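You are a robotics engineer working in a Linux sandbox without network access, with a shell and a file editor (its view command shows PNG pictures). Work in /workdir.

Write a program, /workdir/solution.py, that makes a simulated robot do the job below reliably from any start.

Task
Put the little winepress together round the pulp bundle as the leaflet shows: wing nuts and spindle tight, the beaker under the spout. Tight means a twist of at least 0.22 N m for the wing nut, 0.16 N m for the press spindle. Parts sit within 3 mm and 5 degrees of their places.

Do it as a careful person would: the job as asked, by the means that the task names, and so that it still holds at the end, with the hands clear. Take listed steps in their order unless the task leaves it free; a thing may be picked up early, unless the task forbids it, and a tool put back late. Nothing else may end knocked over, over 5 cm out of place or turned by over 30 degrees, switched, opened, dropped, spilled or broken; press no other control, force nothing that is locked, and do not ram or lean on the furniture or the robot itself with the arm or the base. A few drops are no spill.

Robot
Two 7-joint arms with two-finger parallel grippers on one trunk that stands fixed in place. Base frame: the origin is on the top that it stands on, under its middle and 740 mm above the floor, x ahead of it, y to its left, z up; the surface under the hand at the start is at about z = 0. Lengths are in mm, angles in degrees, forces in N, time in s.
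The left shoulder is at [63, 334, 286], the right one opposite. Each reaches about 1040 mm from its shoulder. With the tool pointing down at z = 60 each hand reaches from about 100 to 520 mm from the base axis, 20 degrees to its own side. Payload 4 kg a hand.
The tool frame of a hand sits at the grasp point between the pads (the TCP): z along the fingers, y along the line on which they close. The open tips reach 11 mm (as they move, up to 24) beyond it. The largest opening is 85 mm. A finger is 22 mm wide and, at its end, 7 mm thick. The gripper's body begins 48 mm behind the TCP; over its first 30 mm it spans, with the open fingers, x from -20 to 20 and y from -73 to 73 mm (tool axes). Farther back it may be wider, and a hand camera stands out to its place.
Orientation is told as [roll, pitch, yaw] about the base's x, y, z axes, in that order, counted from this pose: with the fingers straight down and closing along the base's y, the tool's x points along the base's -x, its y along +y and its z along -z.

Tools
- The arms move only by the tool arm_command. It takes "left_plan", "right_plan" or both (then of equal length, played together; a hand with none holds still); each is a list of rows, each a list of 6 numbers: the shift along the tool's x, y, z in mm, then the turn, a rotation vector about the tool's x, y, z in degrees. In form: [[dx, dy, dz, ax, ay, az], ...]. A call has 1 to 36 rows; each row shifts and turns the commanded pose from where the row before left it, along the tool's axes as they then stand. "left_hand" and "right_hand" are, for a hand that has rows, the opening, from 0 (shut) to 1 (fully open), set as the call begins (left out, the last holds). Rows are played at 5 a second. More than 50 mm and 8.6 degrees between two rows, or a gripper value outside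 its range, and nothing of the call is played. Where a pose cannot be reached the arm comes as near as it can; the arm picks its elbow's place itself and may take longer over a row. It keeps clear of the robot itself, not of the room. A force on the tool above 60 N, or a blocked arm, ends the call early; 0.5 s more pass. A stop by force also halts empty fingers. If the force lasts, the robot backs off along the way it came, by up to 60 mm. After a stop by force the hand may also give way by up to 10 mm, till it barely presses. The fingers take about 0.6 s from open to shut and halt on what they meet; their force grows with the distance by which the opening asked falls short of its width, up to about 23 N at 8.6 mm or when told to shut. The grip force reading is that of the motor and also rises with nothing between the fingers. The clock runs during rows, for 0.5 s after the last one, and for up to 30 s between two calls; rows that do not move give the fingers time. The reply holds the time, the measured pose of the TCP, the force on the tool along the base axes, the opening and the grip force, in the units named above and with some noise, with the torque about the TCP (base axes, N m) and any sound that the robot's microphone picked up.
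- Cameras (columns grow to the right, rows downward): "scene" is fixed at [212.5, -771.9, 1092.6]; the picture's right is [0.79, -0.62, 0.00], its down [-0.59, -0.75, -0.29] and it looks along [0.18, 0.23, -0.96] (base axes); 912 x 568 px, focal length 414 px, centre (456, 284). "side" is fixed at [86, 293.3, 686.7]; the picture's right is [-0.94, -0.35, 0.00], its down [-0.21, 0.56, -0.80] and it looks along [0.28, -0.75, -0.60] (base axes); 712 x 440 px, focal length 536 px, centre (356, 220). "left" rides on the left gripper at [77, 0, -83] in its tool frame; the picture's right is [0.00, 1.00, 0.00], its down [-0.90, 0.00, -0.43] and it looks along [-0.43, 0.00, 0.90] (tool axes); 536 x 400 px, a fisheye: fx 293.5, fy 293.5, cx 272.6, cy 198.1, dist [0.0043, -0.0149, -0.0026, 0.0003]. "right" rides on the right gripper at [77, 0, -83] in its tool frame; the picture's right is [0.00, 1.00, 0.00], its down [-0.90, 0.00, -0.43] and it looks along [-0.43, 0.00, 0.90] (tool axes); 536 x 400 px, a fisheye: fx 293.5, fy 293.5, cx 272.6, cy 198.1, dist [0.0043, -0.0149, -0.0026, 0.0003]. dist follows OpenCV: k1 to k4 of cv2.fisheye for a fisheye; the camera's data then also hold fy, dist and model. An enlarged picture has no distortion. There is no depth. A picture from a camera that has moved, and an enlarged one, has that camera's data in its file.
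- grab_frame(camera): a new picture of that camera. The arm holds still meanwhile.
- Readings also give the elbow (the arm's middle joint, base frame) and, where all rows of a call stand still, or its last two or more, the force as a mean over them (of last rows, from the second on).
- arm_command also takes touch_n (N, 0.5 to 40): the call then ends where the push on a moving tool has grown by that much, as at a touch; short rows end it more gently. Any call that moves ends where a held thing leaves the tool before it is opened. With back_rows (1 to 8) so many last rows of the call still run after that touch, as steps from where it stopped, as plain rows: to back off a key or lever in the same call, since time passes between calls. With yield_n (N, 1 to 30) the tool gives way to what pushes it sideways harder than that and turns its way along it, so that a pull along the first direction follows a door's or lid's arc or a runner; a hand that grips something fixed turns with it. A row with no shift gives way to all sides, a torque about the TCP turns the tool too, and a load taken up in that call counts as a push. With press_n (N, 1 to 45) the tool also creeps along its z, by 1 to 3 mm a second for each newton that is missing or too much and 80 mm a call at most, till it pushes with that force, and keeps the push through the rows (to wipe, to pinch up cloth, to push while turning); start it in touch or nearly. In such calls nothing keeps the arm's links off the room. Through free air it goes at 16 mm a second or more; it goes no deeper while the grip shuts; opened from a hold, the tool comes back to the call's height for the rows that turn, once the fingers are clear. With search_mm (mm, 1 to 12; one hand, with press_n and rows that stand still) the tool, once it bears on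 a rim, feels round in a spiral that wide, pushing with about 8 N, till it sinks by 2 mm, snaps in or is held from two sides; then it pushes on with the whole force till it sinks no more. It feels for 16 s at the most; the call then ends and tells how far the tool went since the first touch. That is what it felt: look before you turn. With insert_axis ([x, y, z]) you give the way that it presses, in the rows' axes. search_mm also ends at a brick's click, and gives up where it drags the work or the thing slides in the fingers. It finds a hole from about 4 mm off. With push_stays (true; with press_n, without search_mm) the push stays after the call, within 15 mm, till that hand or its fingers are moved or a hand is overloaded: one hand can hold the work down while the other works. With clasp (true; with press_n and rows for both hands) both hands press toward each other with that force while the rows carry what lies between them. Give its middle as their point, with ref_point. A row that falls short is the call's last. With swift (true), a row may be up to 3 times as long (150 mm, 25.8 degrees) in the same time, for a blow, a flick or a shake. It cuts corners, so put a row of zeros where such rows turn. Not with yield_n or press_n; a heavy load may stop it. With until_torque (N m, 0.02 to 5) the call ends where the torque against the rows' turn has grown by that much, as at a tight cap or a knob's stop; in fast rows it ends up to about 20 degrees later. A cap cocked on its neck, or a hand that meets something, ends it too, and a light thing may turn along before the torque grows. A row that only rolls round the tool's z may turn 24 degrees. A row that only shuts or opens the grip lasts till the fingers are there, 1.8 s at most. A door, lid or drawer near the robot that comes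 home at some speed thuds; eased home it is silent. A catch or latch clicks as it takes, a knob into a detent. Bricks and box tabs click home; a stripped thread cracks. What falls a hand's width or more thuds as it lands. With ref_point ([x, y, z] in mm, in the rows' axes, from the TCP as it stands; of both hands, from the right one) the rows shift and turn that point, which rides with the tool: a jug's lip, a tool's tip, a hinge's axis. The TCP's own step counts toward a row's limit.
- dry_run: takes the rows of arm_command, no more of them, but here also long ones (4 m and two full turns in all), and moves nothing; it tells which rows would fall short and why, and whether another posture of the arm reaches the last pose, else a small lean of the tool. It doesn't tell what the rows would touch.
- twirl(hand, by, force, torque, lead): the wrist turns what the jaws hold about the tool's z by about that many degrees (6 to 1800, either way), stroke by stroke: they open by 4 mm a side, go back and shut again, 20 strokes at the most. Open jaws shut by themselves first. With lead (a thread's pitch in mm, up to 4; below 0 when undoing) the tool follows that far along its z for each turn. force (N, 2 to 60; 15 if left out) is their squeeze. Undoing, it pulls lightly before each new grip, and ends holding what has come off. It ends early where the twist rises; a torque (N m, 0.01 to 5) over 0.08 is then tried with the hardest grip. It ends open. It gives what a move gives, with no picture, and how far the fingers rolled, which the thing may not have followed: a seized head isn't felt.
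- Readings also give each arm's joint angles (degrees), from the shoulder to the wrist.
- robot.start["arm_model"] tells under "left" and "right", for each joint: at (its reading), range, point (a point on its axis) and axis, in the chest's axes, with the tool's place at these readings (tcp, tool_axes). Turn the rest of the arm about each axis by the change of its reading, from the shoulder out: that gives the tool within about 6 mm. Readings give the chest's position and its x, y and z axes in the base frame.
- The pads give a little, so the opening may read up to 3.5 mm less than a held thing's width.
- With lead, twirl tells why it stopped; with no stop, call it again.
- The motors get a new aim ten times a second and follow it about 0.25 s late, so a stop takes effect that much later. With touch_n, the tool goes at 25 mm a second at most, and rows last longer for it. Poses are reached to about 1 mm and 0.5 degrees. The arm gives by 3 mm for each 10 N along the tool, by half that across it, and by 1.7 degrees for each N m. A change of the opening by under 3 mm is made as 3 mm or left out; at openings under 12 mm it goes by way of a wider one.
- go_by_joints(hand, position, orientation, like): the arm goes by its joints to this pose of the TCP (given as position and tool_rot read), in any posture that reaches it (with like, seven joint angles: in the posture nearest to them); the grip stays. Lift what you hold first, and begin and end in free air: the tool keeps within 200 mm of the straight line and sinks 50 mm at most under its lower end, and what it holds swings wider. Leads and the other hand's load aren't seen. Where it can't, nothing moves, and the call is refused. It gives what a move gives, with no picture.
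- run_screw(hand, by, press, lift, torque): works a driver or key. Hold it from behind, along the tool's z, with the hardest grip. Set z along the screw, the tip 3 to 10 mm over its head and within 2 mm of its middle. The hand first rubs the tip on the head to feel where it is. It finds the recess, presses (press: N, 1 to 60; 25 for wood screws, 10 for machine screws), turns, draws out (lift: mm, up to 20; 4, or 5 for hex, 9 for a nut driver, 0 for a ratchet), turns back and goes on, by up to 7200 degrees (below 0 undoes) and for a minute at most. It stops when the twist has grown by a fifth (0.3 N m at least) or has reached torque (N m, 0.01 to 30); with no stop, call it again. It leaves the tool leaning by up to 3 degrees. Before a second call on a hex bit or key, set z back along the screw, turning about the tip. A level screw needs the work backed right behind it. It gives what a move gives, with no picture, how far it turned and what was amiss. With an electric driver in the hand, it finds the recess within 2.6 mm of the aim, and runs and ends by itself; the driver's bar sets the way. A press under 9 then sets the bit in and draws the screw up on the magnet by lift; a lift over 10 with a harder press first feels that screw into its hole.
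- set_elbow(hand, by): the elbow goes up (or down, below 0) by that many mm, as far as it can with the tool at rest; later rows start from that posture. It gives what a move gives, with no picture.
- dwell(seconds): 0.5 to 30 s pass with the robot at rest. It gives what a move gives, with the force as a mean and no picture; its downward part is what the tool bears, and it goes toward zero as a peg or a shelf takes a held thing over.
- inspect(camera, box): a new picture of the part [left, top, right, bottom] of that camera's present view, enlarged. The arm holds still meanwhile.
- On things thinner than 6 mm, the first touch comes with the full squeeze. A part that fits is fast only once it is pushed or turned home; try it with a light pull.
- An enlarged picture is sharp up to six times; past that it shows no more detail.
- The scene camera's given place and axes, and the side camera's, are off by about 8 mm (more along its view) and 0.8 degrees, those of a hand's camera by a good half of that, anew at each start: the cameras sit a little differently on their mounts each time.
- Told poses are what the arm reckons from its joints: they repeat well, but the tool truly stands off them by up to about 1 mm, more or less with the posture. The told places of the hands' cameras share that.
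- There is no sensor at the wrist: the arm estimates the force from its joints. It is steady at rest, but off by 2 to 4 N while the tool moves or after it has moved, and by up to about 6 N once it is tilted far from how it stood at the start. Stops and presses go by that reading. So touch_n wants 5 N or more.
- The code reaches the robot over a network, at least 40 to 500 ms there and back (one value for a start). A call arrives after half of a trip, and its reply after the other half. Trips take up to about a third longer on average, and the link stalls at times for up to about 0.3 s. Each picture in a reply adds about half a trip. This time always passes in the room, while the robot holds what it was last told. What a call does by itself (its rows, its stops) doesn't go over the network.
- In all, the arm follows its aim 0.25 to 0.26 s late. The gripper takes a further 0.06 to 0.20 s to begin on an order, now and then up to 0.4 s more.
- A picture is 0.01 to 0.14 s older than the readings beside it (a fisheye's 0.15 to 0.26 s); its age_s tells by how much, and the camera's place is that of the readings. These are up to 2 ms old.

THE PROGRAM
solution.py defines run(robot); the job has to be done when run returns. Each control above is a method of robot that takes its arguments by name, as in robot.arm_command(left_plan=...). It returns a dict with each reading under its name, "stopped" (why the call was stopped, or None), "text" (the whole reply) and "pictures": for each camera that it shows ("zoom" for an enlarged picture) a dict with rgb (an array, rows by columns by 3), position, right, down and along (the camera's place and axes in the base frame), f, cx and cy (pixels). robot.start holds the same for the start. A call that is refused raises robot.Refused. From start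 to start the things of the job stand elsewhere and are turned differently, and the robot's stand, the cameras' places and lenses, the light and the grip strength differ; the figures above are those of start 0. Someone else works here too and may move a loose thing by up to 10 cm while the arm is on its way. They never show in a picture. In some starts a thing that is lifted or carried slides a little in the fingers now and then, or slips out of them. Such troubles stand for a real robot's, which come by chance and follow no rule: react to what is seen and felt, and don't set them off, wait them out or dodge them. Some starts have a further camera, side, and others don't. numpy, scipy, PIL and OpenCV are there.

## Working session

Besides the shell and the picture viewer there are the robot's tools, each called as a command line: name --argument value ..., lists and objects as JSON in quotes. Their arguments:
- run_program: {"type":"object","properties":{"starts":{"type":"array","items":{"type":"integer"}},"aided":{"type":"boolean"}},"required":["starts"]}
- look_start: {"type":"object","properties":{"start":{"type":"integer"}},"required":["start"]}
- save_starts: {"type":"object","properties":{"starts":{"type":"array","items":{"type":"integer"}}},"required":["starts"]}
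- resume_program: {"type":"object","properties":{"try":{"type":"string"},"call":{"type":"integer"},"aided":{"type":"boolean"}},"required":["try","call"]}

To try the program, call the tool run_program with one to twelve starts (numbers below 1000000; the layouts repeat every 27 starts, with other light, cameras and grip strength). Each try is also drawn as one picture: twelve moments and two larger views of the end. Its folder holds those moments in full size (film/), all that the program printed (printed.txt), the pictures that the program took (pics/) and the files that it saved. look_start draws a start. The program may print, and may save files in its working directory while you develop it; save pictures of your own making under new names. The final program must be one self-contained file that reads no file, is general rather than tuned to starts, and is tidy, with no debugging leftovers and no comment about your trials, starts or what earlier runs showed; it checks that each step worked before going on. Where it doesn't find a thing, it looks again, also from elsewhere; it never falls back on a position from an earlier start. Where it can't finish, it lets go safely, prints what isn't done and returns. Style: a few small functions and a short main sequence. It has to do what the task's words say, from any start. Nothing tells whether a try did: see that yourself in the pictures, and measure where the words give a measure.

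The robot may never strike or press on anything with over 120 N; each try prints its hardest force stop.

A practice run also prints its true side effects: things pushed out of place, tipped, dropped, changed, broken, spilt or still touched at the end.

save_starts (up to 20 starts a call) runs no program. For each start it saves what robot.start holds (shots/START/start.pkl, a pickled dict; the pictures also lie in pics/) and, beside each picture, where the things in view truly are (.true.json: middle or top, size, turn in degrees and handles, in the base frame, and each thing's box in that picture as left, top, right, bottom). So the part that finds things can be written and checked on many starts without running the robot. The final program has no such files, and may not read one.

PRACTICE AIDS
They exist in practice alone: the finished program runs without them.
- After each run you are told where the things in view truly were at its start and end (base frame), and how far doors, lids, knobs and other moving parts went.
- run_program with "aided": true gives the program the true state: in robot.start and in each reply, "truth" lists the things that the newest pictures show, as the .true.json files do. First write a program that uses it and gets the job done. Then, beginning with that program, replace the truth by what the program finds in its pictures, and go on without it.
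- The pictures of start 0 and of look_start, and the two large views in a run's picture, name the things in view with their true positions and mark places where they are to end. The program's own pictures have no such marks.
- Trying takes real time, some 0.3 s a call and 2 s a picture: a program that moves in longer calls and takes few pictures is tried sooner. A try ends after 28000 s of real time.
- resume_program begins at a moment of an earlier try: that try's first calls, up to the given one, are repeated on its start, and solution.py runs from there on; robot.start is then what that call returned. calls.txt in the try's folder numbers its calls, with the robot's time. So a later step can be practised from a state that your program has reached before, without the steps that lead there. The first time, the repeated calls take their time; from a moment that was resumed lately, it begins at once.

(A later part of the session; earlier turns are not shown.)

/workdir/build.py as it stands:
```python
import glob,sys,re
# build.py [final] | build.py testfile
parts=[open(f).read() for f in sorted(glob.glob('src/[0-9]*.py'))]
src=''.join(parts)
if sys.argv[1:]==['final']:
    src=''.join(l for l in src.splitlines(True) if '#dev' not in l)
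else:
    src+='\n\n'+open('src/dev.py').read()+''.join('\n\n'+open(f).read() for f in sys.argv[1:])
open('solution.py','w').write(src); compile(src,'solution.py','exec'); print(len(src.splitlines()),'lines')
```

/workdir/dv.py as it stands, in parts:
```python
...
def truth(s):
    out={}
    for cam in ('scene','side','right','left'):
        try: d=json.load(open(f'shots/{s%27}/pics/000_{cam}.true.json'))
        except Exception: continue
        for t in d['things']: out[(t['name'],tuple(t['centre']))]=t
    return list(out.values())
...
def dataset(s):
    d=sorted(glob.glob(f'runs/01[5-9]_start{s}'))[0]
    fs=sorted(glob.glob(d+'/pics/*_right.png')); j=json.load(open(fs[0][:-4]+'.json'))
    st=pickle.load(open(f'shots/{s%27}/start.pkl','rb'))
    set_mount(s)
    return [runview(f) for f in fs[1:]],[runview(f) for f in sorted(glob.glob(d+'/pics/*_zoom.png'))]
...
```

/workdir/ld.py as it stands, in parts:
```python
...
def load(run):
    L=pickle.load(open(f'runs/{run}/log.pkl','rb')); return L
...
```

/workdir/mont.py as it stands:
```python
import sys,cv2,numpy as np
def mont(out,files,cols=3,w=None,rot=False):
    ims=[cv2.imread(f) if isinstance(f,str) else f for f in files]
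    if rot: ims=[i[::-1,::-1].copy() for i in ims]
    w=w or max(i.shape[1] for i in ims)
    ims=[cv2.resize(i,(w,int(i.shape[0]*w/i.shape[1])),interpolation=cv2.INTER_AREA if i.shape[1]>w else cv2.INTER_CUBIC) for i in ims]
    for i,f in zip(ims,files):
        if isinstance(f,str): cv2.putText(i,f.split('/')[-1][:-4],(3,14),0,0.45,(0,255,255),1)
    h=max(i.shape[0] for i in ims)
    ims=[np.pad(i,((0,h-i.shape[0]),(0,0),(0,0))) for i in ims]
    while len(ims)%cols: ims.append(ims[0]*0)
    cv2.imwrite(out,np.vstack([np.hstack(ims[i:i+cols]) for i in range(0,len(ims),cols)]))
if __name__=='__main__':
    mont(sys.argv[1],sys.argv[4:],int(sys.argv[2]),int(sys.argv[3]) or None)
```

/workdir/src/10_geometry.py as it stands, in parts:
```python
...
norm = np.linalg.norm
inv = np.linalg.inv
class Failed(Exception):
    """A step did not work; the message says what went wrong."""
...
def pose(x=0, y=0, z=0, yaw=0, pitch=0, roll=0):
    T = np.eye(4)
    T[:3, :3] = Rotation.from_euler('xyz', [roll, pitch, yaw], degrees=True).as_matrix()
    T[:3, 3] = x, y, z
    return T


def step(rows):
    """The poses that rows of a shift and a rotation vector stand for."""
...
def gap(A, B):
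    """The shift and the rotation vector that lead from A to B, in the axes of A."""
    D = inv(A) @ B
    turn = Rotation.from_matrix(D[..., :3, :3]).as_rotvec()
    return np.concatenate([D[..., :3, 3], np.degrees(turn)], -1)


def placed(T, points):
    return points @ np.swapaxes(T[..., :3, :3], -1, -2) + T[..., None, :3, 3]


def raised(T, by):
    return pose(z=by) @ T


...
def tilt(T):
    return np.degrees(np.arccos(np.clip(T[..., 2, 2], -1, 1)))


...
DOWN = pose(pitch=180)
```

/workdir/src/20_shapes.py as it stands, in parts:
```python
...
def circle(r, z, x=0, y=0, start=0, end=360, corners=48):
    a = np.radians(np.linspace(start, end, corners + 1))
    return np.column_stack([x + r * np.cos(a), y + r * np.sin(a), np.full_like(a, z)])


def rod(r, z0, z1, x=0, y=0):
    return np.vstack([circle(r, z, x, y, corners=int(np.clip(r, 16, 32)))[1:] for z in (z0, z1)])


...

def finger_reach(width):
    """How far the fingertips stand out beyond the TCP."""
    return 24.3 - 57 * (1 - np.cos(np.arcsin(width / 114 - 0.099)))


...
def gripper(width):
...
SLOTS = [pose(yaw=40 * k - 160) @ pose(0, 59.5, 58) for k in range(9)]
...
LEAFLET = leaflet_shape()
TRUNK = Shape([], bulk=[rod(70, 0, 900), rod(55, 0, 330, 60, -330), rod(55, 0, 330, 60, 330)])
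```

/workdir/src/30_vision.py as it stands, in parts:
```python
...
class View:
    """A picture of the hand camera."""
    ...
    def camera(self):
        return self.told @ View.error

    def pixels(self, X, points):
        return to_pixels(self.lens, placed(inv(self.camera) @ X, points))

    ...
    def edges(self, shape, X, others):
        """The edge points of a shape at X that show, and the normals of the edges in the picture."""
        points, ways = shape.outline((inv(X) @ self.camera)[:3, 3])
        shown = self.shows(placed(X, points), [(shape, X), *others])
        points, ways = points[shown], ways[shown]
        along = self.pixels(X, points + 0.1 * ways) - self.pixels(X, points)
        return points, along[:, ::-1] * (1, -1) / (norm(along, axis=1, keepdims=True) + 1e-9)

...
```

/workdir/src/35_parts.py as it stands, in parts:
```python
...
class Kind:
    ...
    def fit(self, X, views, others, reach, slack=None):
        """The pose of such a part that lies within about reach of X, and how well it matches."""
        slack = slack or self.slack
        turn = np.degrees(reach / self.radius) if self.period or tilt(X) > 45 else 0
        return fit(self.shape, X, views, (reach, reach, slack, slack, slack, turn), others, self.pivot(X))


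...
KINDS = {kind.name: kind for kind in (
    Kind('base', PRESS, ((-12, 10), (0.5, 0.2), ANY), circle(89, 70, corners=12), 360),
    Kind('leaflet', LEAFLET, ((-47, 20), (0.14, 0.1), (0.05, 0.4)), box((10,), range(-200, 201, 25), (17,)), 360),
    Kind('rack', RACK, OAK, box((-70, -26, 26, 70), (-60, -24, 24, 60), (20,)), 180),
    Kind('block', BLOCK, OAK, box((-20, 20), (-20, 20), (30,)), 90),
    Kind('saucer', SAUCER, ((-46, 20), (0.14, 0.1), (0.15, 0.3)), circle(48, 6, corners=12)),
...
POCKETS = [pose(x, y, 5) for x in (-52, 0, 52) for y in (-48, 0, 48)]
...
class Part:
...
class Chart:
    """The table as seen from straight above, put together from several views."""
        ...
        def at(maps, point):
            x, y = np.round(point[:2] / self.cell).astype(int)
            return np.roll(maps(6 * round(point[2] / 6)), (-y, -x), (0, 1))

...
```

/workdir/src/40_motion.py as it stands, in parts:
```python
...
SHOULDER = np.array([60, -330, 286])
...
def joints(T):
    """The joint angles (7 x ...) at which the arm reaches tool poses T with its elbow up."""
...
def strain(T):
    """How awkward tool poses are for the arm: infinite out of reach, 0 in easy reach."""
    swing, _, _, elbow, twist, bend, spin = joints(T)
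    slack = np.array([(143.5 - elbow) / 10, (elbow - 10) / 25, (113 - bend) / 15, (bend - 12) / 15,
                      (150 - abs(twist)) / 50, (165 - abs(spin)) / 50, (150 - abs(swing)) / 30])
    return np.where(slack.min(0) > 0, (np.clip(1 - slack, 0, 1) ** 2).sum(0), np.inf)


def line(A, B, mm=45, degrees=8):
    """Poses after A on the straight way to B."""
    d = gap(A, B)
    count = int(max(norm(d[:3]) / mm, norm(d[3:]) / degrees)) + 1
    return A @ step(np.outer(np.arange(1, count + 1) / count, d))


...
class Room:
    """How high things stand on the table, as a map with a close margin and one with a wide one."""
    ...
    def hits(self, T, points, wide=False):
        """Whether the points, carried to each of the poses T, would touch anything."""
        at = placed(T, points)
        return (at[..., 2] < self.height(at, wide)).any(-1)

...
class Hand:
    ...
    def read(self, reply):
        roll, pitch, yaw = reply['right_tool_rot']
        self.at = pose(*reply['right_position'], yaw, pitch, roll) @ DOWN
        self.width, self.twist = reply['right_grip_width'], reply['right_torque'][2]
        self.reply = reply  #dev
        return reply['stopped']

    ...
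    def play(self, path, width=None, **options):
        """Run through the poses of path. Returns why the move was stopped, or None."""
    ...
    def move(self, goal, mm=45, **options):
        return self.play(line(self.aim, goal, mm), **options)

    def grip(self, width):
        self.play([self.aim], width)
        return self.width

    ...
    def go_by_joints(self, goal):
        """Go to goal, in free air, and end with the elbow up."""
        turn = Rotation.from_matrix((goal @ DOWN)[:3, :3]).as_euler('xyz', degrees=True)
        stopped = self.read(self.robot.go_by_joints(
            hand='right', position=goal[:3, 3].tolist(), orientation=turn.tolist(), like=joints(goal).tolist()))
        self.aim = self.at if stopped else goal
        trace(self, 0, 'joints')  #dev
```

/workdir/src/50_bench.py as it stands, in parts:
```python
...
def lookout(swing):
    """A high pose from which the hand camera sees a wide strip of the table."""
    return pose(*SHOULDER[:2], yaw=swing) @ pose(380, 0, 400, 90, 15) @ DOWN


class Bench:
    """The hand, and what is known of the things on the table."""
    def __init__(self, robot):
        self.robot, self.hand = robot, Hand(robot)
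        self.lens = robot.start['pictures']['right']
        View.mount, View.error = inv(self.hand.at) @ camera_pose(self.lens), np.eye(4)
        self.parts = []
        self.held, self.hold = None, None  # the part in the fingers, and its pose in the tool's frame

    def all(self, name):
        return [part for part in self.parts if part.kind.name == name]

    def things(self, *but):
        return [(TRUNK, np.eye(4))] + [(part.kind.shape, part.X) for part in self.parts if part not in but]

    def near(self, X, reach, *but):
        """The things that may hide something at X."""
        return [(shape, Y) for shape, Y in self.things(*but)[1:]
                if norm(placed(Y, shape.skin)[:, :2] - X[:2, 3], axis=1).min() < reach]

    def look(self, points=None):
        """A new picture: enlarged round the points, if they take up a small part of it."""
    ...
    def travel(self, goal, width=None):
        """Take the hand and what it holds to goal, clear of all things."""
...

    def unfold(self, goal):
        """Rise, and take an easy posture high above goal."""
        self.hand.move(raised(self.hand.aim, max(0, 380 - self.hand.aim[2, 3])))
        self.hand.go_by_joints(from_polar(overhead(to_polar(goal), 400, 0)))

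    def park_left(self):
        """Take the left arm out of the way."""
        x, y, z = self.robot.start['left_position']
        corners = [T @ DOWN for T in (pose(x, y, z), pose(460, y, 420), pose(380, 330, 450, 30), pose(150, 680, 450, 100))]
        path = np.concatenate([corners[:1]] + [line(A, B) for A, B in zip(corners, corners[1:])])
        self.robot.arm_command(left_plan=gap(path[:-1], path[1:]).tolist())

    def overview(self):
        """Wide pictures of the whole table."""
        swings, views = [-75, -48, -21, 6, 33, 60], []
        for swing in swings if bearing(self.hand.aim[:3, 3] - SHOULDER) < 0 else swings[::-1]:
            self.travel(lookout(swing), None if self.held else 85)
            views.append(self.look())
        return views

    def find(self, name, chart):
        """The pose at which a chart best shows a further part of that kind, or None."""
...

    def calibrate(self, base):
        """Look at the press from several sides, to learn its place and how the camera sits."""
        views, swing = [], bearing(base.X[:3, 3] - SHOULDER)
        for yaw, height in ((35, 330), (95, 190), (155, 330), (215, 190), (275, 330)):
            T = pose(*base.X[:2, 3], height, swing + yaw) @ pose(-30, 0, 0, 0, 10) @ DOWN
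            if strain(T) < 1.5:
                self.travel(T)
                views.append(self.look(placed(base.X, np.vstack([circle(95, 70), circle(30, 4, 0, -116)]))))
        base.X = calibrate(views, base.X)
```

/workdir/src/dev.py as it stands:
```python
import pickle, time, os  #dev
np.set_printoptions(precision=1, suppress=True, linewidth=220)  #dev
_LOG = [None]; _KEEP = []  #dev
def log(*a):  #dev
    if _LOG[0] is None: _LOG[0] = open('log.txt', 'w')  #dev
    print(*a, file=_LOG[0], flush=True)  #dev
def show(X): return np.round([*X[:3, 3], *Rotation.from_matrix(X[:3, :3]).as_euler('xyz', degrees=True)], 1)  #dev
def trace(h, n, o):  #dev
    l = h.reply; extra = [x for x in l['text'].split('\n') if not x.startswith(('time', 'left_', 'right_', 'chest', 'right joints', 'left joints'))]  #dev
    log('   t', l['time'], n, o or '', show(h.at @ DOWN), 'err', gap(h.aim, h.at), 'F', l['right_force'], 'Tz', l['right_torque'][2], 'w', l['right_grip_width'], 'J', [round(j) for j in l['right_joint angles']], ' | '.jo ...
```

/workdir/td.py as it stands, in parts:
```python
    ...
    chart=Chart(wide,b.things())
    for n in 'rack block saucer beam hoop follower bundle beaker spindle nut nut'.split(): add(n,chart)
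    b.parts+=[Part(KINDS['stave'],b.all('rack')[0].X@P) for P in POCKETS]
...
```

View /workdir/my/m1.png

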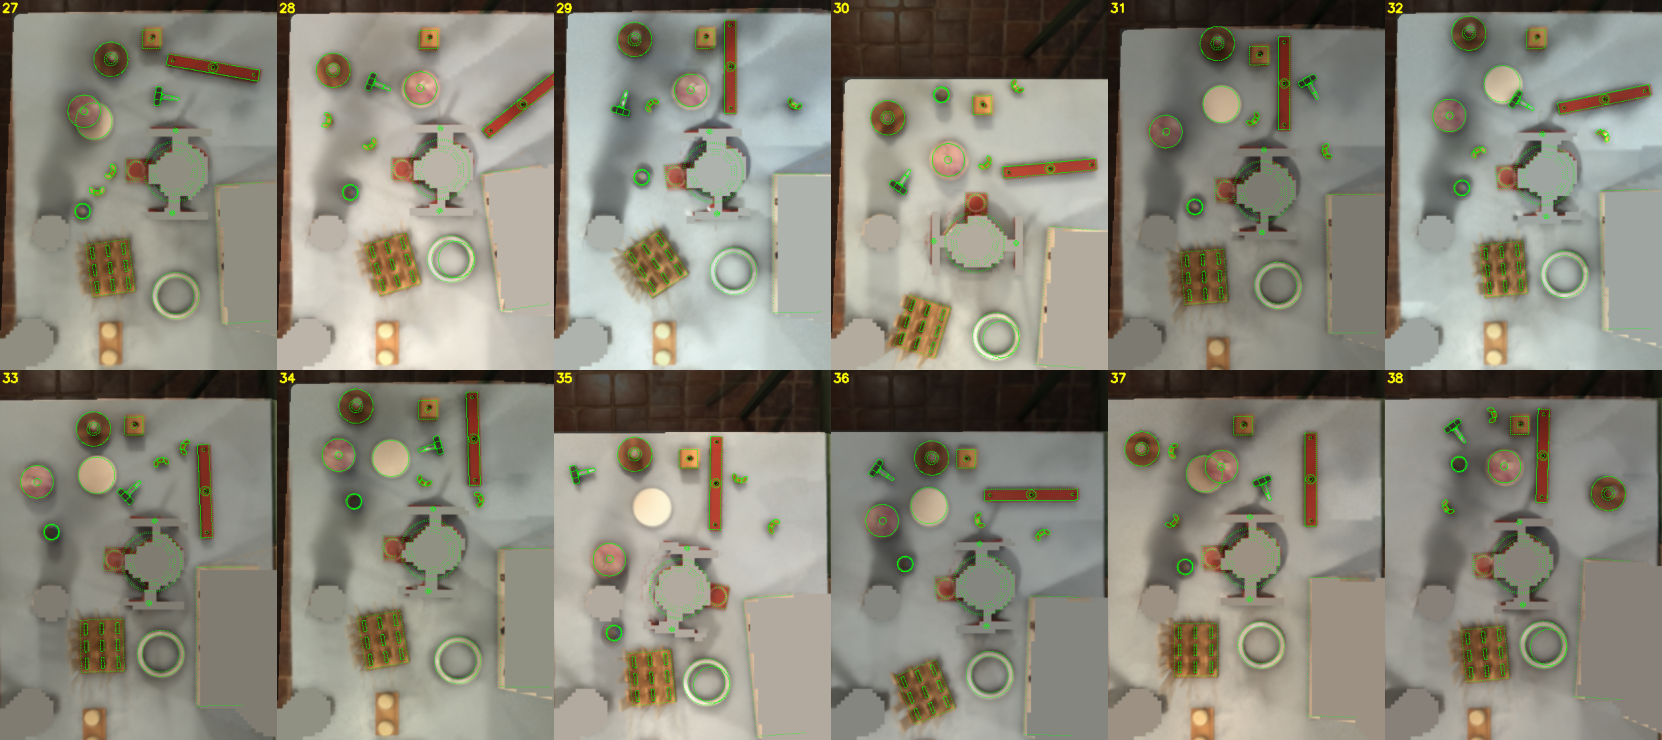

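```bash
cd /workdir; sed -i "/Kind('saucer'/d" src/35_parts.py; sed -i '/^SAUCER/d' src/20_shapes.py; sed -i 's/rack block saucer beam/rack block beam/' td.py
cat > src/55_grips.py <<'E'


# ---------------------------------------------------------------- choosing grips

CLEARANCE = 20  # by so much the fingers open wider than what they take


def grips(part):
    """The tool poses from which a part can be pinched where it lies, each with the width to expect."""
    for frame, width, depth, most in part.kind.pinches:
        C = part.X @ frame
        for side, lean in product((1, -1) if abs(C[2, 1]) < 0.3 else (), range(-most, most + 1, 5)):
            across = np.cross(side * C[:3, 1], (0, 0, 1))
            F = np.eye(4)
            F[:3] = np.column_stack([across / norm(across), side * C[:3, 1], np.cross(across / norm(across), side * C[:3, 1]), C[:3, 3]])
            x, angle = -0.15 * lean, np.radians(lean)
            z = finger_reach(width) - (depth - (11 - abs(x)) * abs(np.sin(angle))) / np.cos(angle)
            yield F @ pose(pitch=lean) @ DOWN @ pose(-x, 0, -z), width


def effort(T, room, width, opening, rise):
    """How awkward it is to work at tool poses T and to rise from there; infinite where it can't be done."""
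    cost = strain(T) + 0.5 * strain(raised(T, rise)) + ((180 - tilt(T)) / 45) ** 2
    cost[tilt(T) < 112] = np.inf
    points, open_to = np.vstack([gripper(round(w)).skin for w in (width, width + opening)]), np.isfinite(cost)
    cost[open_to] += np.where(room.hits(T[open_to], points), np.inf, 1.5 * room.hits(T[open_to], points[points[:, 2] < -45], True))
    return cost


def best_transfer(bench, part, goals, rise):
    """The easiest grip on a part that also lets it be put at one of the goals: cost, tool pose and width."""
    room, best = Room(bench.things(part)), (np.inf, None, None)
    options = list(grips(part))
    for width in {width for _, width in options}:
        T = np.array([T for T, w in options if w == width])
        cost = effort(T, room, width, CLEARANCE, 60)
        for i in np.argsort(cost):
            if cost[i] >= best[0]:
                break
            ends = goals @ inv(part.X) @ T[i]
            total = cost[i] + (effort(ends, room, width, 10, rise) + abs(joints(ends)[6] - joints(T[i])[6]) / 300).min()
            best = min(best, (total, T[i], width), key=lambda option: option[0])
    return best
E
cat > tp.py <<'E'
exec(open('dv.py').read())
import sys
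def spun(Y,by): return np.array([Y@pose(yaw=a) for a in range(0,360,by)])
for s in map(int,sys.argv[1:]):
    b=Bench.__new__(Bench); b.parts=[Part(KINDS[n],X) for n,X in pickle.load(open(f'my/parts{s}.pkl','rb')) if n!='saucer']
    B=b.all('base')[0].X; out=[]; t=time.time()
    def do(p,goals,rise,fallback):
        goals=B@goals; c,T,w=best_transfer(b,p,goals,rise)
        if T is None: out.append(p.kind.name[:4]+' **'); p.X=B@fallback; return
        ends=goals@inv(p.X)@T; i=effort(ends,Room(b.things(p)),w,10,rise).argmin(); p.X=goals[i]
        out.append(f'{p.kind.name[:4] if p.kind.name!="stave" else ""} {c:.1f}({180-tilt(T):.0f},{180-tilt(ends[i]):.0f}{",w" if w==3 else ""})'); return i
    do(b.all('bundle')[0],spun(pose(z=78.5),15),50,pose(z=78.5))
    free=list(SLOTS)
    for p in sorted(b.all('stave'),key=lambda p:norm(p.X[:2,3]-SHOULDER[:2])):
        i=do(p,np.concatenate([spun(S,180) for S in free]),105,free[0]); free.pop((i or 0)//2)
    do(b.all('hoop')[0],spun(pose(z=136),15),45,pose(z=136)); do(b.all('follower')[0],spun(pose(z=114),15),60,pose(z=114)); do(b.all('beam')[0],spun(pose(z=172),180),45,pose(z=172))
    for p,x in zip(b.all('nut'),(125,-125)): do(p,spun(pose(x,0,197.5),15),30,pose(x,0,190)); p.X=B@pose(x,0,190)
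    do(b.all('spindle')[0],spun(pose(z=169),15),45,pose(z=169)); do(b.all('beaker')[0],spun(pose(0,-116,4),15),10,pose())
    print(s,round(time.time()-t),' '.join(out),flush=True)
E
python3 tp.py 0 1 2 3 4 5 6 7 8 9 10 11
```

```text
0 3 bund 0.0(0,1)  1.1(30,30)  0.5(20,20)  0.8(15,15)  0.3(15,15)  0.3(10,10)  0.4(10,10)  0.4(0,0)  0.4(0,0)  1.6(5,5) hoop ** foll 0.0(0,0) beam 0.2(0,1) nut ** nut ** spin ** beak 2.3(30,30)
1 2 bund 0.0(1,1)  1.0(25,25)  0.4(15,15)  0.6(15,15)  0.2(10,10)  0.4(10,10)  0.4(10,10)  0.4(0,0)  1.6(5,5)  1.6(0,0) hoop ** foll 0.0(0,0) beam 0.2(5,5) nut ** nut ** spin ** beak 2.4(25,25,w)
2 3 bund 0.0(1,0)  1.0(25,25)  0.8(25,25)  0.4(20,20)  0.6(20,20)  0.3(15,15)  0.3(15,15)  0.1(10,10)  0.4(20,20)  0.4(20,20) hoop ** foll 0.0(0,0) beam ** nut ** nut ** spin ** beak 0.7(25,25,w)
3 4 bund 0.0(5,4)  0.1(5,5)  0.1(0,0)  0.7(5,5)  0.1(0,0)  0.1(0,0) stav **  0.1(0,0)  0.5(20,20)  0.4(20,20) hoop ** foll 0.0(5,5) beam 0.1(0,0) nut ** nut ** spin ** beak 0.4(20,20)
4 3 bund 0.0(5,6)  1.1(30,30)  0.8(25,25)  0.5(20,20)  0.3(15,15)  0.4(20,20)  0.2(10,10)  0.1(10,10)  0.4(20,20)  0.4(20,20) hoop ** foll 0.0(0,0) beam 0.1(0,0) nut ** nut ** spin ** beak 2.5(30,30,w)
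5 3 bund 0.0(0,2)  0.8(25,25)  0.3(15,15)  0.4(15,15)  0.2(10,10)  0.2(10,10)  0.2(5,5)  0.1(5,5)  0.4(20,20)  0.4(20,20) hoop ** foll 0.0(0,0) beam 0.3(0,0) nut ** nut ** spin 2.2(45,41) beak 2.2(25,25,w)
6 3 bund 0.0(2,1)  1.2(30,30)  0.6(15,15)  0.9(25,25)  0.3(15,15)  0.2(10,10)  0.5(15,15)  0.3(10,10)  1.6(5,5)  1.6(5,5) hoop ** foll 0.0(0,0) beam 0.0(0,0) nut ** nut ** spin ** beak 1.9(20,20,w)
7 5 bund 0.0(1,1)  1.0(30,30)  0.7(25,25)  0.4(20,20)  0.3(15,15)  0.4(15,15)  0.1(10,10)  0.2(10,10)  0.4(20,20)  0.4(20,20) hoop ** foll 0.0(0,0) beam 0.1(0,0) nut ** nut ** spin ** beak 1.7(10,10,w)
8 2 bund 0.9(30,26)  0.3(15,15)  0.2(10,10)  0.1(5,5)  0.2(5,5)  0.2(0,0)  0.4(15,15)  0.5(15,15)  1.5(0,0)  1.6(5,5) hoop ** foll 0.0(5,5) beam ** nut ** nut ** spin ** beak 3.1(30,30,w)
9 2 bund 0.1(10,10)  0.1(5,5)  0.1(5,5)  0.2(5,5)  0.2(0,0)  0.2(5,5)  0.2(0,0)  0.2(0,0)  0.4(20,20)  1.6(0,0) hoop ** foll 0.0(0,0) beam 0.2(0,0) nut ** nut ** spin ** beak 3.6(30,30,w)
10 2 bund 0.0(0,1)  1.2(30,30)  0.9(25,25)  0.6(20,20)  0.4(15,15)  0.6(20,20)  0.6(5,5)  0.3(10,10)  0.3(10,10)  0.2(5,5) hoop ** foll 0.0(0,0) beam ** nut ** nut ** spin ** beak 2.4(30,30,w)
11 3 bund 0.0(2,0)  0.7(25,25)  0.5(20,20)  0.3(15,15)  0.2(15,15)  0.2(10,10)  0.1(5,5)  0.0(5,5)  0.4(20,20)  0.4(20,20) hoop ** foll 0.0(0,0) beam ** nut ** nut ** spin ** beak 2.4(30,30,w)
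```

```bash
cd /workdir; python3 - <<'E'
s=open('src/55_grips.py').read()
a=s.index('    points, open_to'); b=s.index('    return cost')
s=s[:a]+'''    points, fine = np.vstack([gripper(round(w)).skin for w in (width, width + opening)]), np.isfinite(cost)
    tips, body = points[points[:, 2] > -12], points[points[:, 2] <= -12]
    barred = room.hits(raised(T[fine], 8), tips) | room.hits(raised(T[fine], -3), body)
    cost[fine] += np.where(barred, np.inf, room.hits(T[fine], body[body[:, 2] < -45], wide=True))
'''+s[b:]
open('src/55_grips.py','w').write(s)
E
python3 tp.py 0 1 2 3 4 5 6 7 8 9 10 11
```

```text
0 2 bund 0.0(0,1)  1.1(30,30)  0.5(20,20)  0.8(15,15)  0.3(15,15)  0.3(10,10)  0.4(10,10)  0.4(0,0)  0.4(0,0)  1.1(5,5) hoop 0.0(0,0) foll 0.0(0,0) beam 0.2(0,1) nut 2.5(45,46) nut 3.1(40,52) spin 2.3(35,53) beak 2.2(30,30,w)
1 2 bund 0.0(1,1)  1.0(25,25)  0.4(15,15)  0.6(15,15)  0.2(10,10)  0.4(10,10)  0.4(10,10)  0.4(0,0)  1.1(5,5)  1.1(0,0) hoop 0.0(5,5) foll 0.0(0,0) beam 0.2(5,5) nut 2.4(45,45) nut 2.7(45,45) spin 2.3(40,47) beak 1.9(25,25,w)
2 2 bund 0.0(1,0)  1.0(25,25)  0.8(25,25)  0.4(20,20)  0.6(20,20)  0.3(15,15)  0.3(15,15)  0.1(10,10)  0.4(20,20)  0.4(20,20) hoop 0.0(1,0) foll 0.0(0,0) beam 0.1(0,0) nut ** nut 3.4(25,68) spin ** beak 0.7(25,25,w)
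3 3 bund 0.0(5,4)  0.1(5,5)  0.1(0,0)  0.7(5,5)  0.1(0,0)  0.1(0,0) stav **  0.1(0,0)  0.5(20,20)  0.4(20,20) hoop 0.0(0,0) foll 0.0(5,5) beam 0.1(0,0) nut 2.5(45,45) nut ** spin ** beak 0.4(20,20)
4 1 bund 0.0(5,6)  1.1(30,30)  0.8(25,25)  0.5(20,20)  0.3(15,15)  0.4(20,20)  0.2(10,10)  0.1(10,10)  0.4(20,20)  0.4(20,20) hoop 0.0(0,0) foll 0.0(0,0) beam 0.1(0,0) nut 3.5(25,64) nut 3.0(30,61) spin 2.5(21,61) beak 2.0(30,30,w)
5 2 bund 0.0(0,2)  0.8(25,25)  0.3(15,15)  0.4(15,15)  0.2(10,10)  0.2(10,10)  0.2(5,5)  0.1(5,5)  0.4(20,20)  0.4(20,20) hoop 0.0(0,0) foll 0.0(0,0) beam 0.3(0,0) nut ** nut 3.4(30,61) spin 2.2(45,41) beak 1.7(25,25,w)
6 2 bund 0.0(2,1)  1.2(30,30)  0.6(15,15)  0.9(25,25)  0.3(15,15)  0.2(10,10)  0.5(15,15)  0.3(10,10)  1.1(5,5)  1.1(5,5) hoop 0.0(0,0) foll 0.0(0,0) beam 0.0(0,0) nut 2.6(30,60) nut 2.8(30,61) spin ** beak 1.4(20,20,w)
7 4 bund 0.0(1,1)  1.0(30,30)  0.7(25,25)  0.4(20,20)  0.3(15,15)  0.4(15,15)  0.1(10,10)  0.2(10,10)  0.4(20,20)  0.4(20,20) hoop 0.0(0,0) foll 0.0(0,0) beam 0.1(0,0) nut ** nut 3.4(35,56) spin 3.5(25,65) beak 1.2(10,10,w)
8 2 bund 0.9(30,26)  0.3(15,15)  0.2(10,10)  0.1(5,5)  0.2(5,5)  0.2(0,0)  0.4(15,15)  0.5(15,15)  1.0(0,0)  1.1(5,5) hoop 0.0(0,0) foll 0.0(5,5) beam 0.1(0,0) nut 3.6(30,60) nut 2.9(35,55) spin 3.3(30,63) beak 2.6(30,30,w)
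9 2 bund 0.1(10,10)  0.1(5,5)  0.1(5,5)  0.2(5,5)  0.2(0,0)  0.2(5,5)  0.2(0,0)  0.2(0,0)  0.4(20,20)  1.1(0,0) hoop 0.0(0,0) foll 0.0(0,0) beam 0.2(0,0) nut 3.0(25,67) nut 2.7(45,44) spin 2.4(45,42) beak 3.1(30,30,w)
10 2 bund 0.0(0,1)  1.2(30,30)  0.9(25,25)  0.6(20,20)  0.4(15,15)  0.6(20,20)  0.6(5,5)  0.3(10,10)  0.3(10,10)  0.2(5,5) hoop 0.0(0,0) foll 0.0(0,0) beam 0.0(1,0) nut 2.5(45,44) nut 3.0(30,62) spin 2.8(45,43) beak 1.9(30,30,w)
11 3 bund 0.0(2,0)  0.7(25,25)  0.5(20,20)  0.3(15,15)  0.2(15,15)  0.2(10,10)  0.1(5,5)  0.0(5,5)  0.4(20,20)  0.4(20,20) hoop 0.0(5,5) foll 0.0(0,0) beam 0.1(1,1) nut 2.4(40,50) nut 3.4(40,52) spin 2.5(40,43) beak 1.9(30,30,w)
```

```bash
cd /workdir; python3 - <<'E'
exec(open('dv.py').read())
for s in range(27):
    st=np.array([t['centre'][:2] for t in truth(s) if t['name']=='oak stave']); i=norm(st,axis=1).argmin(); print(s,st[i],round(norm(st[i])),end=' | ')
wide,zs=dataset(30); View.error=step([-2.68, 0.34, 6.22, -0.19, -0.09, 0.04])
ims=[]
for v in wide[4:]:
    im=cv2.resize(v.lens['rgb'][:,:,::-1].copy(),None,fx=3,fy=3,interpolation=cv2.INTER_CUBIC); im=np.clip(im.astype(float)**.7*5.3,0,255).astype(np.uint8)
    for z in (0,100,200,300):
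        for u in v.pixels(np.eye(4),circle(40,z)): cv2.circle(im,(int(u[0]*3+1),int(u[1]*3+1)),1,(0,255,0),-1)
    ims.append(im[500:,800:])
sc=cv2.imread('shots/3/pics/000_scene.png'); ims.append(cv2.resize(sc[20:253,130:400],(808,700)))
cv2.imwrite('my/m1.png',cv2.resize(np.hstack(ims),None,fx=.66,fy=.66))
E
```

```text
0 [ 201. -160.] 257 | 1 [ 228. -166.] 282 | 2 [ 205. -161.] 261 | 3 [125.  -4.] 125 | 4 [ 156. -135.] 206 | 5 [ 224. -158.] 274 | 6 [ 172. -143.] 224 | 7 [ 192. -154.] 246 | 8 [159. -42.] 164 | 9 [132. -83.] 156 | 10 [ 124. -128.] 178 | 11 [ 169. -112.] 203 | 12 [ 186. -156.] 243 | 13 [ 153. -142.] 209 | 14 [175. 145.] 227 | 15 [ 223. -169.] 280 | 16 [130.   1.] 130 | 17 [ 132. -148.] 198 | 18 [ 168. -197.] 259 | 19 [ 192. -171.] 257 | 20 [ 166. -178.] 243 | 21 [ 169. -196.] 259 | 22 [ 149. -178.] 232 | 23 [ 192. -192.] 272 | 24 [127. -90.] 156 | 25 [ 89. -63.] 109 | 26 [148. 103.] 180 | 
```

View /workdir/my/m1.png

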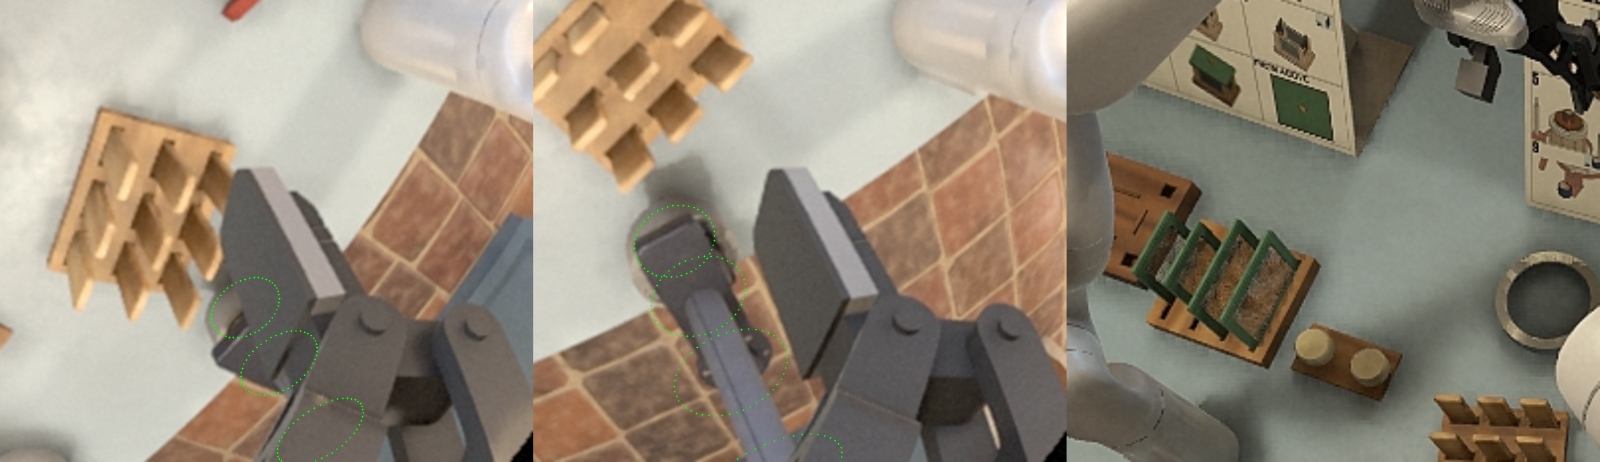

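```bash
cd /workdir; python3 - <<'E'
s=open('src/20_shapes.py').read()
s=s.replace("bulk=[rod(70, 0, 900), ","bulk=[rod(50, 0, 150), rod(25, 0, 900), ")
s=s.replace('''def finger_reach''','''class Group:
    """Shapes that move as one, each with its pose in their common frame."""

    def __init__(self, members):
        self.members = members

    def outline(self, eye):
        pieces = [(X, *shape.outline(placed(inv(X), eye[None])[0])) for shape, X in self.members]
        return (np.vstack([placed(X, points) for X, points, _ in pieces]),
                np.vstack([ways @ X[:3, :3].T for X, _, ways in pieces]))

    def hides(self, points, eye, grown):
        return np.any([shape.hides(placed(inv(X), points), placed(inv(X), eye[None])[0], grown)
                       for shape, X in self.members], axis=0)


def finger_reach''')
open('src/20_shapes.py','w').write(s)
s=open('src/55_grips.py').read()
a=s.index('def best_transfer')
s=s[:a]+'''def best_transfer(bench, part, goals, rise):
    """The easiest grip on a part that also lets it be put at one of the goals: cost, tool pose and width."""
    room, best = Room(bench.things(part)), (np.inf, None, None)
    options = list(grips(part))
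    for width in {width for _, width in options}:
        T = np.array([T for T, w in options if w == width])
        cost = effort(T, room, width, CLEARANCE, HOVER) + norm(gap(bench.hand.aim, T)[:, 3:], axis=1) / 300
        for i in np.argsort(cost):
            if cost[i] < best[0]:
                total = cost[i] + end_costs(T[i], goals @ inv(part.X) @ T[i], room, width, rise).min()
                best = min(best, (total, T[i], width), key=lambda option: option[0])
    return best


def end_costs(T, ends, room, width, rise):
    return effort(ends, room, width, RELEASE, rise) + abs(joints(ends)[6] - joints(T)[6]) / 300
'''
s=s.replace("CLEARANCE = 20  # by so much the fingers open wider than what they take","CLEARANCE, RELEASE = 20, 12  # by so much the fingers open wider than a part, to take it and to let it go\nHOVER = 55  # the hand looks at a part from this far above its grip")
open('src/55_grips.py','w').write(s)
s=open('src/50_bench.py').read()
s=s.replace('''    def calibrate(self, base):''','''    def survey(self):
        """Find the press, the parts and what is in the way, and calibrate the camera."""
        views = self.overview()
        for names in (('base', 'leaflet'), ('rack', 'block', 'beam', 'hoop', 'follower', 'bundle', 'beaker', 'spindle', 'nut', 'nut')):
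            chart = Chart(views, self.things())
            for name in names:
                X = self.find(name, chart)
                if X is None:
                    raise Failed(f'the {name} is not to be seen')
                self.parts.append(Part(KINDS[name], X))
                log('found', name, show(X))  #dev
            if 'base' in names:
                self.calibrate(self.parts[0])
        self.parts += [Part(KINDS['stave'], self.all('rack')[0].X @ pocket) for pocket in POCKETS]

    def search(self, part):
        """Find a part that is not where it was thought to be."""
        log('search', part.kind.name)  #dev
        self.parts.remove(part)
        views = self.overview()
        X = self.find(part.kind.name, Chart(views, self.things()))
        self.parts.append(part)
        if X is None:
            raise Failed(f'the {part.kind.name} is not to be seen')
        part.X = X

    def locate(self, part, reach=4, slack=None):
        """Look at a part closely and put its pose right; returns whether it is there."""
        view = self.look(part.skin)
        X, quality = part.kind.fit(part.X, [view], self.near(part.X, 150, part), reach, slack)
        log('locate', part.kind.name, round(quality, 2), show(X), 'moved', gap(part.X, X)); keep(view, part.kind.shape, X, self.near(part.X, 150, part))  #dev
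        if quality > 0.15:
            part.X = X
        return quality > 0.15

    def check_hold(self, view):
        """Put right how the held part sits in the fingers; returns whether it is still there."""
        kind, X = self.held.kind, view.tool @ self.hold
        pivot = view.tool @ pose(z=15)
        X, quality = fit(kind.shape, X, [view], (2.5, 0.7, 2.5, 1, 3, 1), (), pivot)
        log('hold', kind.name, round(quality, 2), 'moved', gap(pivot, X @ inv(view.tool @ self.hold) @ pivot)); keep(view, kind.shape, X, ())  #dev
        if quality > 0.15:
            self.hold = inv(view.tool) @ X
        return quality > 0.15

    def check_press(self, view):
        """Put right where the press stands, with all that is fitted to it; returns whether it is there."""
        base, fitted = self.parts[0], [part for part in self.parts if part.done]
        group = Group([(part.kind.shape, inv(base.X) @ part.X) for part in fitted])
        others = [(self.held.kind.shape, view.tool @ self.hold)] if self.held else []
        X, quality = fit(group, base.X, [view], (1.5, 1.5, 0, 0, 0, 0.2), others)
        log('press', round(quality, 2), 'moved', gap(base.X, X)); keep(view, group, X, others)  #dev
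        if quality > 0.15:
            shift = X @ inv(base.X)
            for part in fitted:
                part.X = shift @ part.X
        return quality > 0.15

    def calibrate(self, base):''')
s=s.replace("        base.X = calibrate(views, base.X)\n","        base.X, base.done = calibrate(views, base.X), True\n")
open('src/50_bench.py','w').write(s)
E
cat >> src/dev.py <<'E'
def keep(view, shape, X, others):  #dev
    im = view.lens['rgb'][:, :, ::-1].copy()  #dev
    for u in view.pixels(X, view.edges(shape, X, others)[0]): cv2.circle(im, tuple(int(round(c * 16)) for c in u), 10, (0, 255, 0), -1, cv2.LINE_AA, 4)  #dev
    _KEEP.append(1); cv2.imwrite(f'fit{len(_KEEP):03d}.jpg', im); log('     -> fit%03d' % len(_KEEP))  #dev
def state(b, tag):  #dev
    pickle.dump(([(p.kind.name, p.X, p.done) for p in b.parts], View.error, View.mount, b.cleared), open(f'state_{tag}.pkl', 'wb')); log('STATE', tag, 't', b.hand.reply['time'])  #dev
E
cat > src/60_work.py <<'E'


# ---------------------------------------------------------------- picking and placing

def spun(X, by):
    return np.array([X @ pose(yaw=yaw) for yaw in range(0, 360, by)])


def pick(bench, part, goals, rise):
    """Take hold of a part so that it can go to one of the goals, and lift it. Returns whether that worked."""
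    hand, seen = bench.hand, False
    for _ in range(5):
        cost, T, width = best_transfer(bench, part, goals, rise)
        log('grip', part.kind.name, round(cost, 2), None if T is None else show(T @ DOWN), width)  #dev
        if T is None:
            return False
        if seen and norm(gap(hand.aim, raised(T, HOVER))) < 20:
            break
        bench.travel(raised(T, HOVER), 85)
        seen = bench.locate(part)
        if not seen:
            bench.search(part)
    else:
        return False
    hand.play([raised(T, HOVER)] * 3, width + CLEARANCE)
    hand.move(T, 10, touch_n=10)
    if hand.at[2, 3] < T[2, 3] + 5 and abs(hand.grip(0) - width) < 5:
        bench.held, bench.hold, bench.pinched = part, inv(hand.at) @ part.X, hand.width
        hand.play([*line(T, raised(T, 20), 5), *line(raised(T, 20), raised(T, max(50, np.ptp(part.skin[:, 2]) + 12)), 20)])
        if bench.holding():
            return True
    bench.let_go(width + CLEARANCE, HOVER)
    return False


def put(bench, goals, rise, aside=np.eye(4)):
    """Lower the held part onto the easiest of the goals, which ride with the press. Returns that goal or None."""
    hand, part, base = bench.hand, bench.held, bench.parts[0]
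    ends = base.X @ goals @ inv(bench.hold)
    goal = goals[end_costs(hand.aim, ends, Room(bench.things(part)), bench.pinched, rise).argmin()]
    bench.travel(raised(base.X @ aside @ goal @ inv(bench.hold), rise))
    for attempt in range(3):
        skin = part.kind.shape.skin
        view = bench.look(np.vstack([placed(hand.at @ bench.hold, skin), placed(base.X @ goal, skin)]))
        if not (bench.holding() and bench.check_hold(view)):
            break
        bench.check_press(view)
        T, beside = (base.X @ shift @ goal @ inv(bench.hold) for shift in (np.eye(4), aside))
        hand.move(raised(beside, rise))
        if norm(gap(T, beside)) > 1:
            hand.play([*line(hand.aim, raised(beside, 4), 10), *line(raised(beside, 4), raised(T, 4), 10)], touch_n=8)
        if norm((hand.aim - T)[:2, 3]) < 1:
            hand.move(raised(T, -5), 10, touch_n=8)
        log('put', part.kind.name, 'short by', gap(T, hand.at), round(hand.at[2, 3] - T[2, 3], 1))  #dev
        if norm((hand.at - T)[:2, 3]) < 3 and hand.at[2, 3] < T[2, 3] + 2.5:
            bench.let_go(bench.pinched + RELEASE, HOVER)
            return goal
        hand.play([*line(hand.aim, raised(beside, hand.aim[2, 3] - T[2, 3]), 10), *line(raised(beside, hand.aim[2, 3] - T[2, 3]), raised(beside, rise), 20)])
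    raise Failed('could not put')


def install(bench, part, goals, rise, aside=np.eye(4)):
    """Bring a part to one of its places on the press and see that it sits there."""
    base = bench.parts[0]
    for _ in range(4):
        origin = part.X
        if not pick(bench, part, base.X @ goals, rise):
            continue
        goal = put(bench, goals, rise, aside)
        part.X = base.X @ goal
        bench.hand.grip(85)
        if bench.locate(part, 1.5, 1.5):
            part.done = True
            bench.cleared.append(origin)
            return goal
    raise Failed(f'the {part.kind.name} would not go into its place')
E
python3 - <<'E'
s=open('/workdir/src/50_bench.py').read()
s=s.replace('''        self.held, self.hold = None, None  # the part in the fingers, and its pose in the tool's frame
''','''        self.held = self.hold = self.pinched = None  # the part in the fingers, its pose there and their opening
        self.cleared = []  # where parts were taken from
''')
s=s.replace('''    def unfold(self''','''    def holding(self):
        return self.hand.width > self.pinched * 0.6 - 0.5

    def let_go(self, width, rise):
        """Open the fingers and draw them up."""
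        self.hand.play([self.hand.at], min(width, 85))
        self.hand.move(raised(self.hand.aim, rise), 15)
        self.held = None

    def unfold(self''')
open('/workdir/src/50_bench.py','w').write(s)
E
cat > x2.py <<'E'
def run(robot):
    _LOG[0]=None; _KEEP.clear()
    b=Bench(robot); b.park_left(); b.hand.go_by_joints(lookout(-48)); b.survey(); state(b,'survey')
    install(b,b.all('bundle')[0],spun(pose(z=78.5),15),50); state(b,'bundle')
    free=list(SLOTS)
    for p in sorted(b.all('stave'),key=lambda p:norm(p.X[:2,3]-SHOULDER[:2])):
        g=install(b,p,np.concatenate([spun(S,180) for S in free]),105); free=[S for S in free if norm((S-g)[:2,3])>5]
    state(b,'staves')
    install(b,b.all('hoop')[0],spun(pose(z=136),15),45); state(b,'hoop')
    install(b,b.all('follower')[0],spun(pose(z=114),15),60); state(b,'follower')
    install(b,b.all('beam')[0],spun(pose(z=172),180),45); state(b,'beam')
E
python3 build.py x2.py
```

```text
1047 lines
```

run_program --starts '[27]'

```text
start 27: the program crashed; ended at 66 s after 40 calls; force stops 0; side effects: none; picture: runs/016_start27/film.png
truly, at the start (base frame, mm): winepress base middle [409.0, -510.0, 101.0], turned -87.0 degrees; oak stave middle [201.0, -160.0, 52.0], turned -98.0 degrees; oak stave middle [194.0, -212.0, 52.0], turned -98.0 degrees; oak stave middle [187.0, -264.0, 52.0], turned -98.0 degrees; oak stave middle [249.0, -167.0, 52.0], turned -98.0 degrees; oak stave middle [242.0, -218.0, 52.0], turned -98.0 degrees; oak stave middle [235.0, -270.0, 52.0], turned -98.0 degrees; oak stave middle [296.0, -173.0, 52.0], turned -98.0 degrees; oak stave middle [290.0, -225.0, 52.0], turned -98.0 degrees; oak stave middle [283.0, -276.0, 52.0], turned -98.0 degrees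; tied pulp bundle middle [164.0, -692.0, 33.0], turned 40.0 degrees; steel hoop middle [440.0, -135.0, 10.0], turned -72.0 degrees; wooden follower middle [246.0, -850.0, 22.0], turned -82.0 degrees; crossbeam middle [555.0, -824.0, 9.0], turned -169.0 degrees; juice beaker middle [159.0, -390.0, 19.0], turned -33.0 degrees; wing nut middle [245.0, -508.0, 10.0], turned -59.0 degrees
truly, at the end (base frame, mm): winepress base middle [409.0, -510.0, 101.0], turned -87.0 degrees; oak stave middle [201.0, -160.0, 52.0], turned -98.0 degrees; oak stave middle [194.0, -212.0, 52.0], turned -98.0 degrees; oak stave middle [187.0, -264.0, 52.0], turned -98.0 degrees; oak stave middle [249.0, -167.0, 52.0], turned -98.0 degrees; oak stave middle [242.0, -218.0, 52.0], turned -98.0 degrees; oak stave middle [235.0, -270.0, 52.0], turned -98.0 degrees; oak stave middle [296.0, -173.0, 52.0], turned -98.0 degrees; oak stave middle [290.0, -225.0, 52.0], turned -98.0 degrees; oak stave middle [283.0, -276.0, 52.0], turned -98.0 degrees; tied pulp bundle middle [164.0, -692.0, 33.0], turned 40.0 degrees; steel hoop middle [440.0, -135.0, 10.0], turned -72.0 degrees; wooden follower middle [246.0, -850.0, 22.0], turned -82.0 degrees; crossbeam middle [555.0, -824.0, 9.0], turned -169.0 degrees; juice beaker middle [159.0, -390.0, 19.0], turned -33.0 degrees; wing nut middle [245.0, -508.0, 10.0], turned -59.0 degrees
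Traceback (most recent call last):
  File "solution.py", line 1040, in run
    install(b,b.all('bundle')[0],spun(pose(z=78.5),15),50); state(b,'bundle')
    ~~~~~~~^^^^^^^^^^^^^^^^^^^^^^^^^^^^^^^^^^^^^^^^^^^^^^^
  File "solution.py", line 1007, in install
    if not pick(bench, part, base.X @ goals, rise):
           ~~~~^^^^^^^^^^^^^^^^^^^^^^^^^^^^^^^^^^^
  File "solution.py", line 967, in pick
    if hand.at[2, 3] < T[2, 3] + 5 and abs(hand.grip(0) - width) < 5:
                                           ~~~~~~~~~^^^
  File "solution.py", line 699, in grip
    self.play([self.aim], width)
    ~~~~~~~~~^^^^^^^^^^^^^^^^^^^
  File "solution.py", line 683, in play
    stopped = self.read(self.robot.arm_command(right_plan=self.rows(part), **options))
                                                          ~~~~~~~~~^^^^^^
  File "solution.py", line 675, in rows
    return gap(np.concatenate([[self.aim], path[:-1]]), np.array(path)).tolist()
               ~~~~~~~~~~~~~~^^^^^^^^^^^^^^^^^^^^^^^^^
ValueError: all the input arrays must have same number of dimensions, but the array at index 0 has 3 dimension(s) and the array at index 1 has 1 dimension(s)
```

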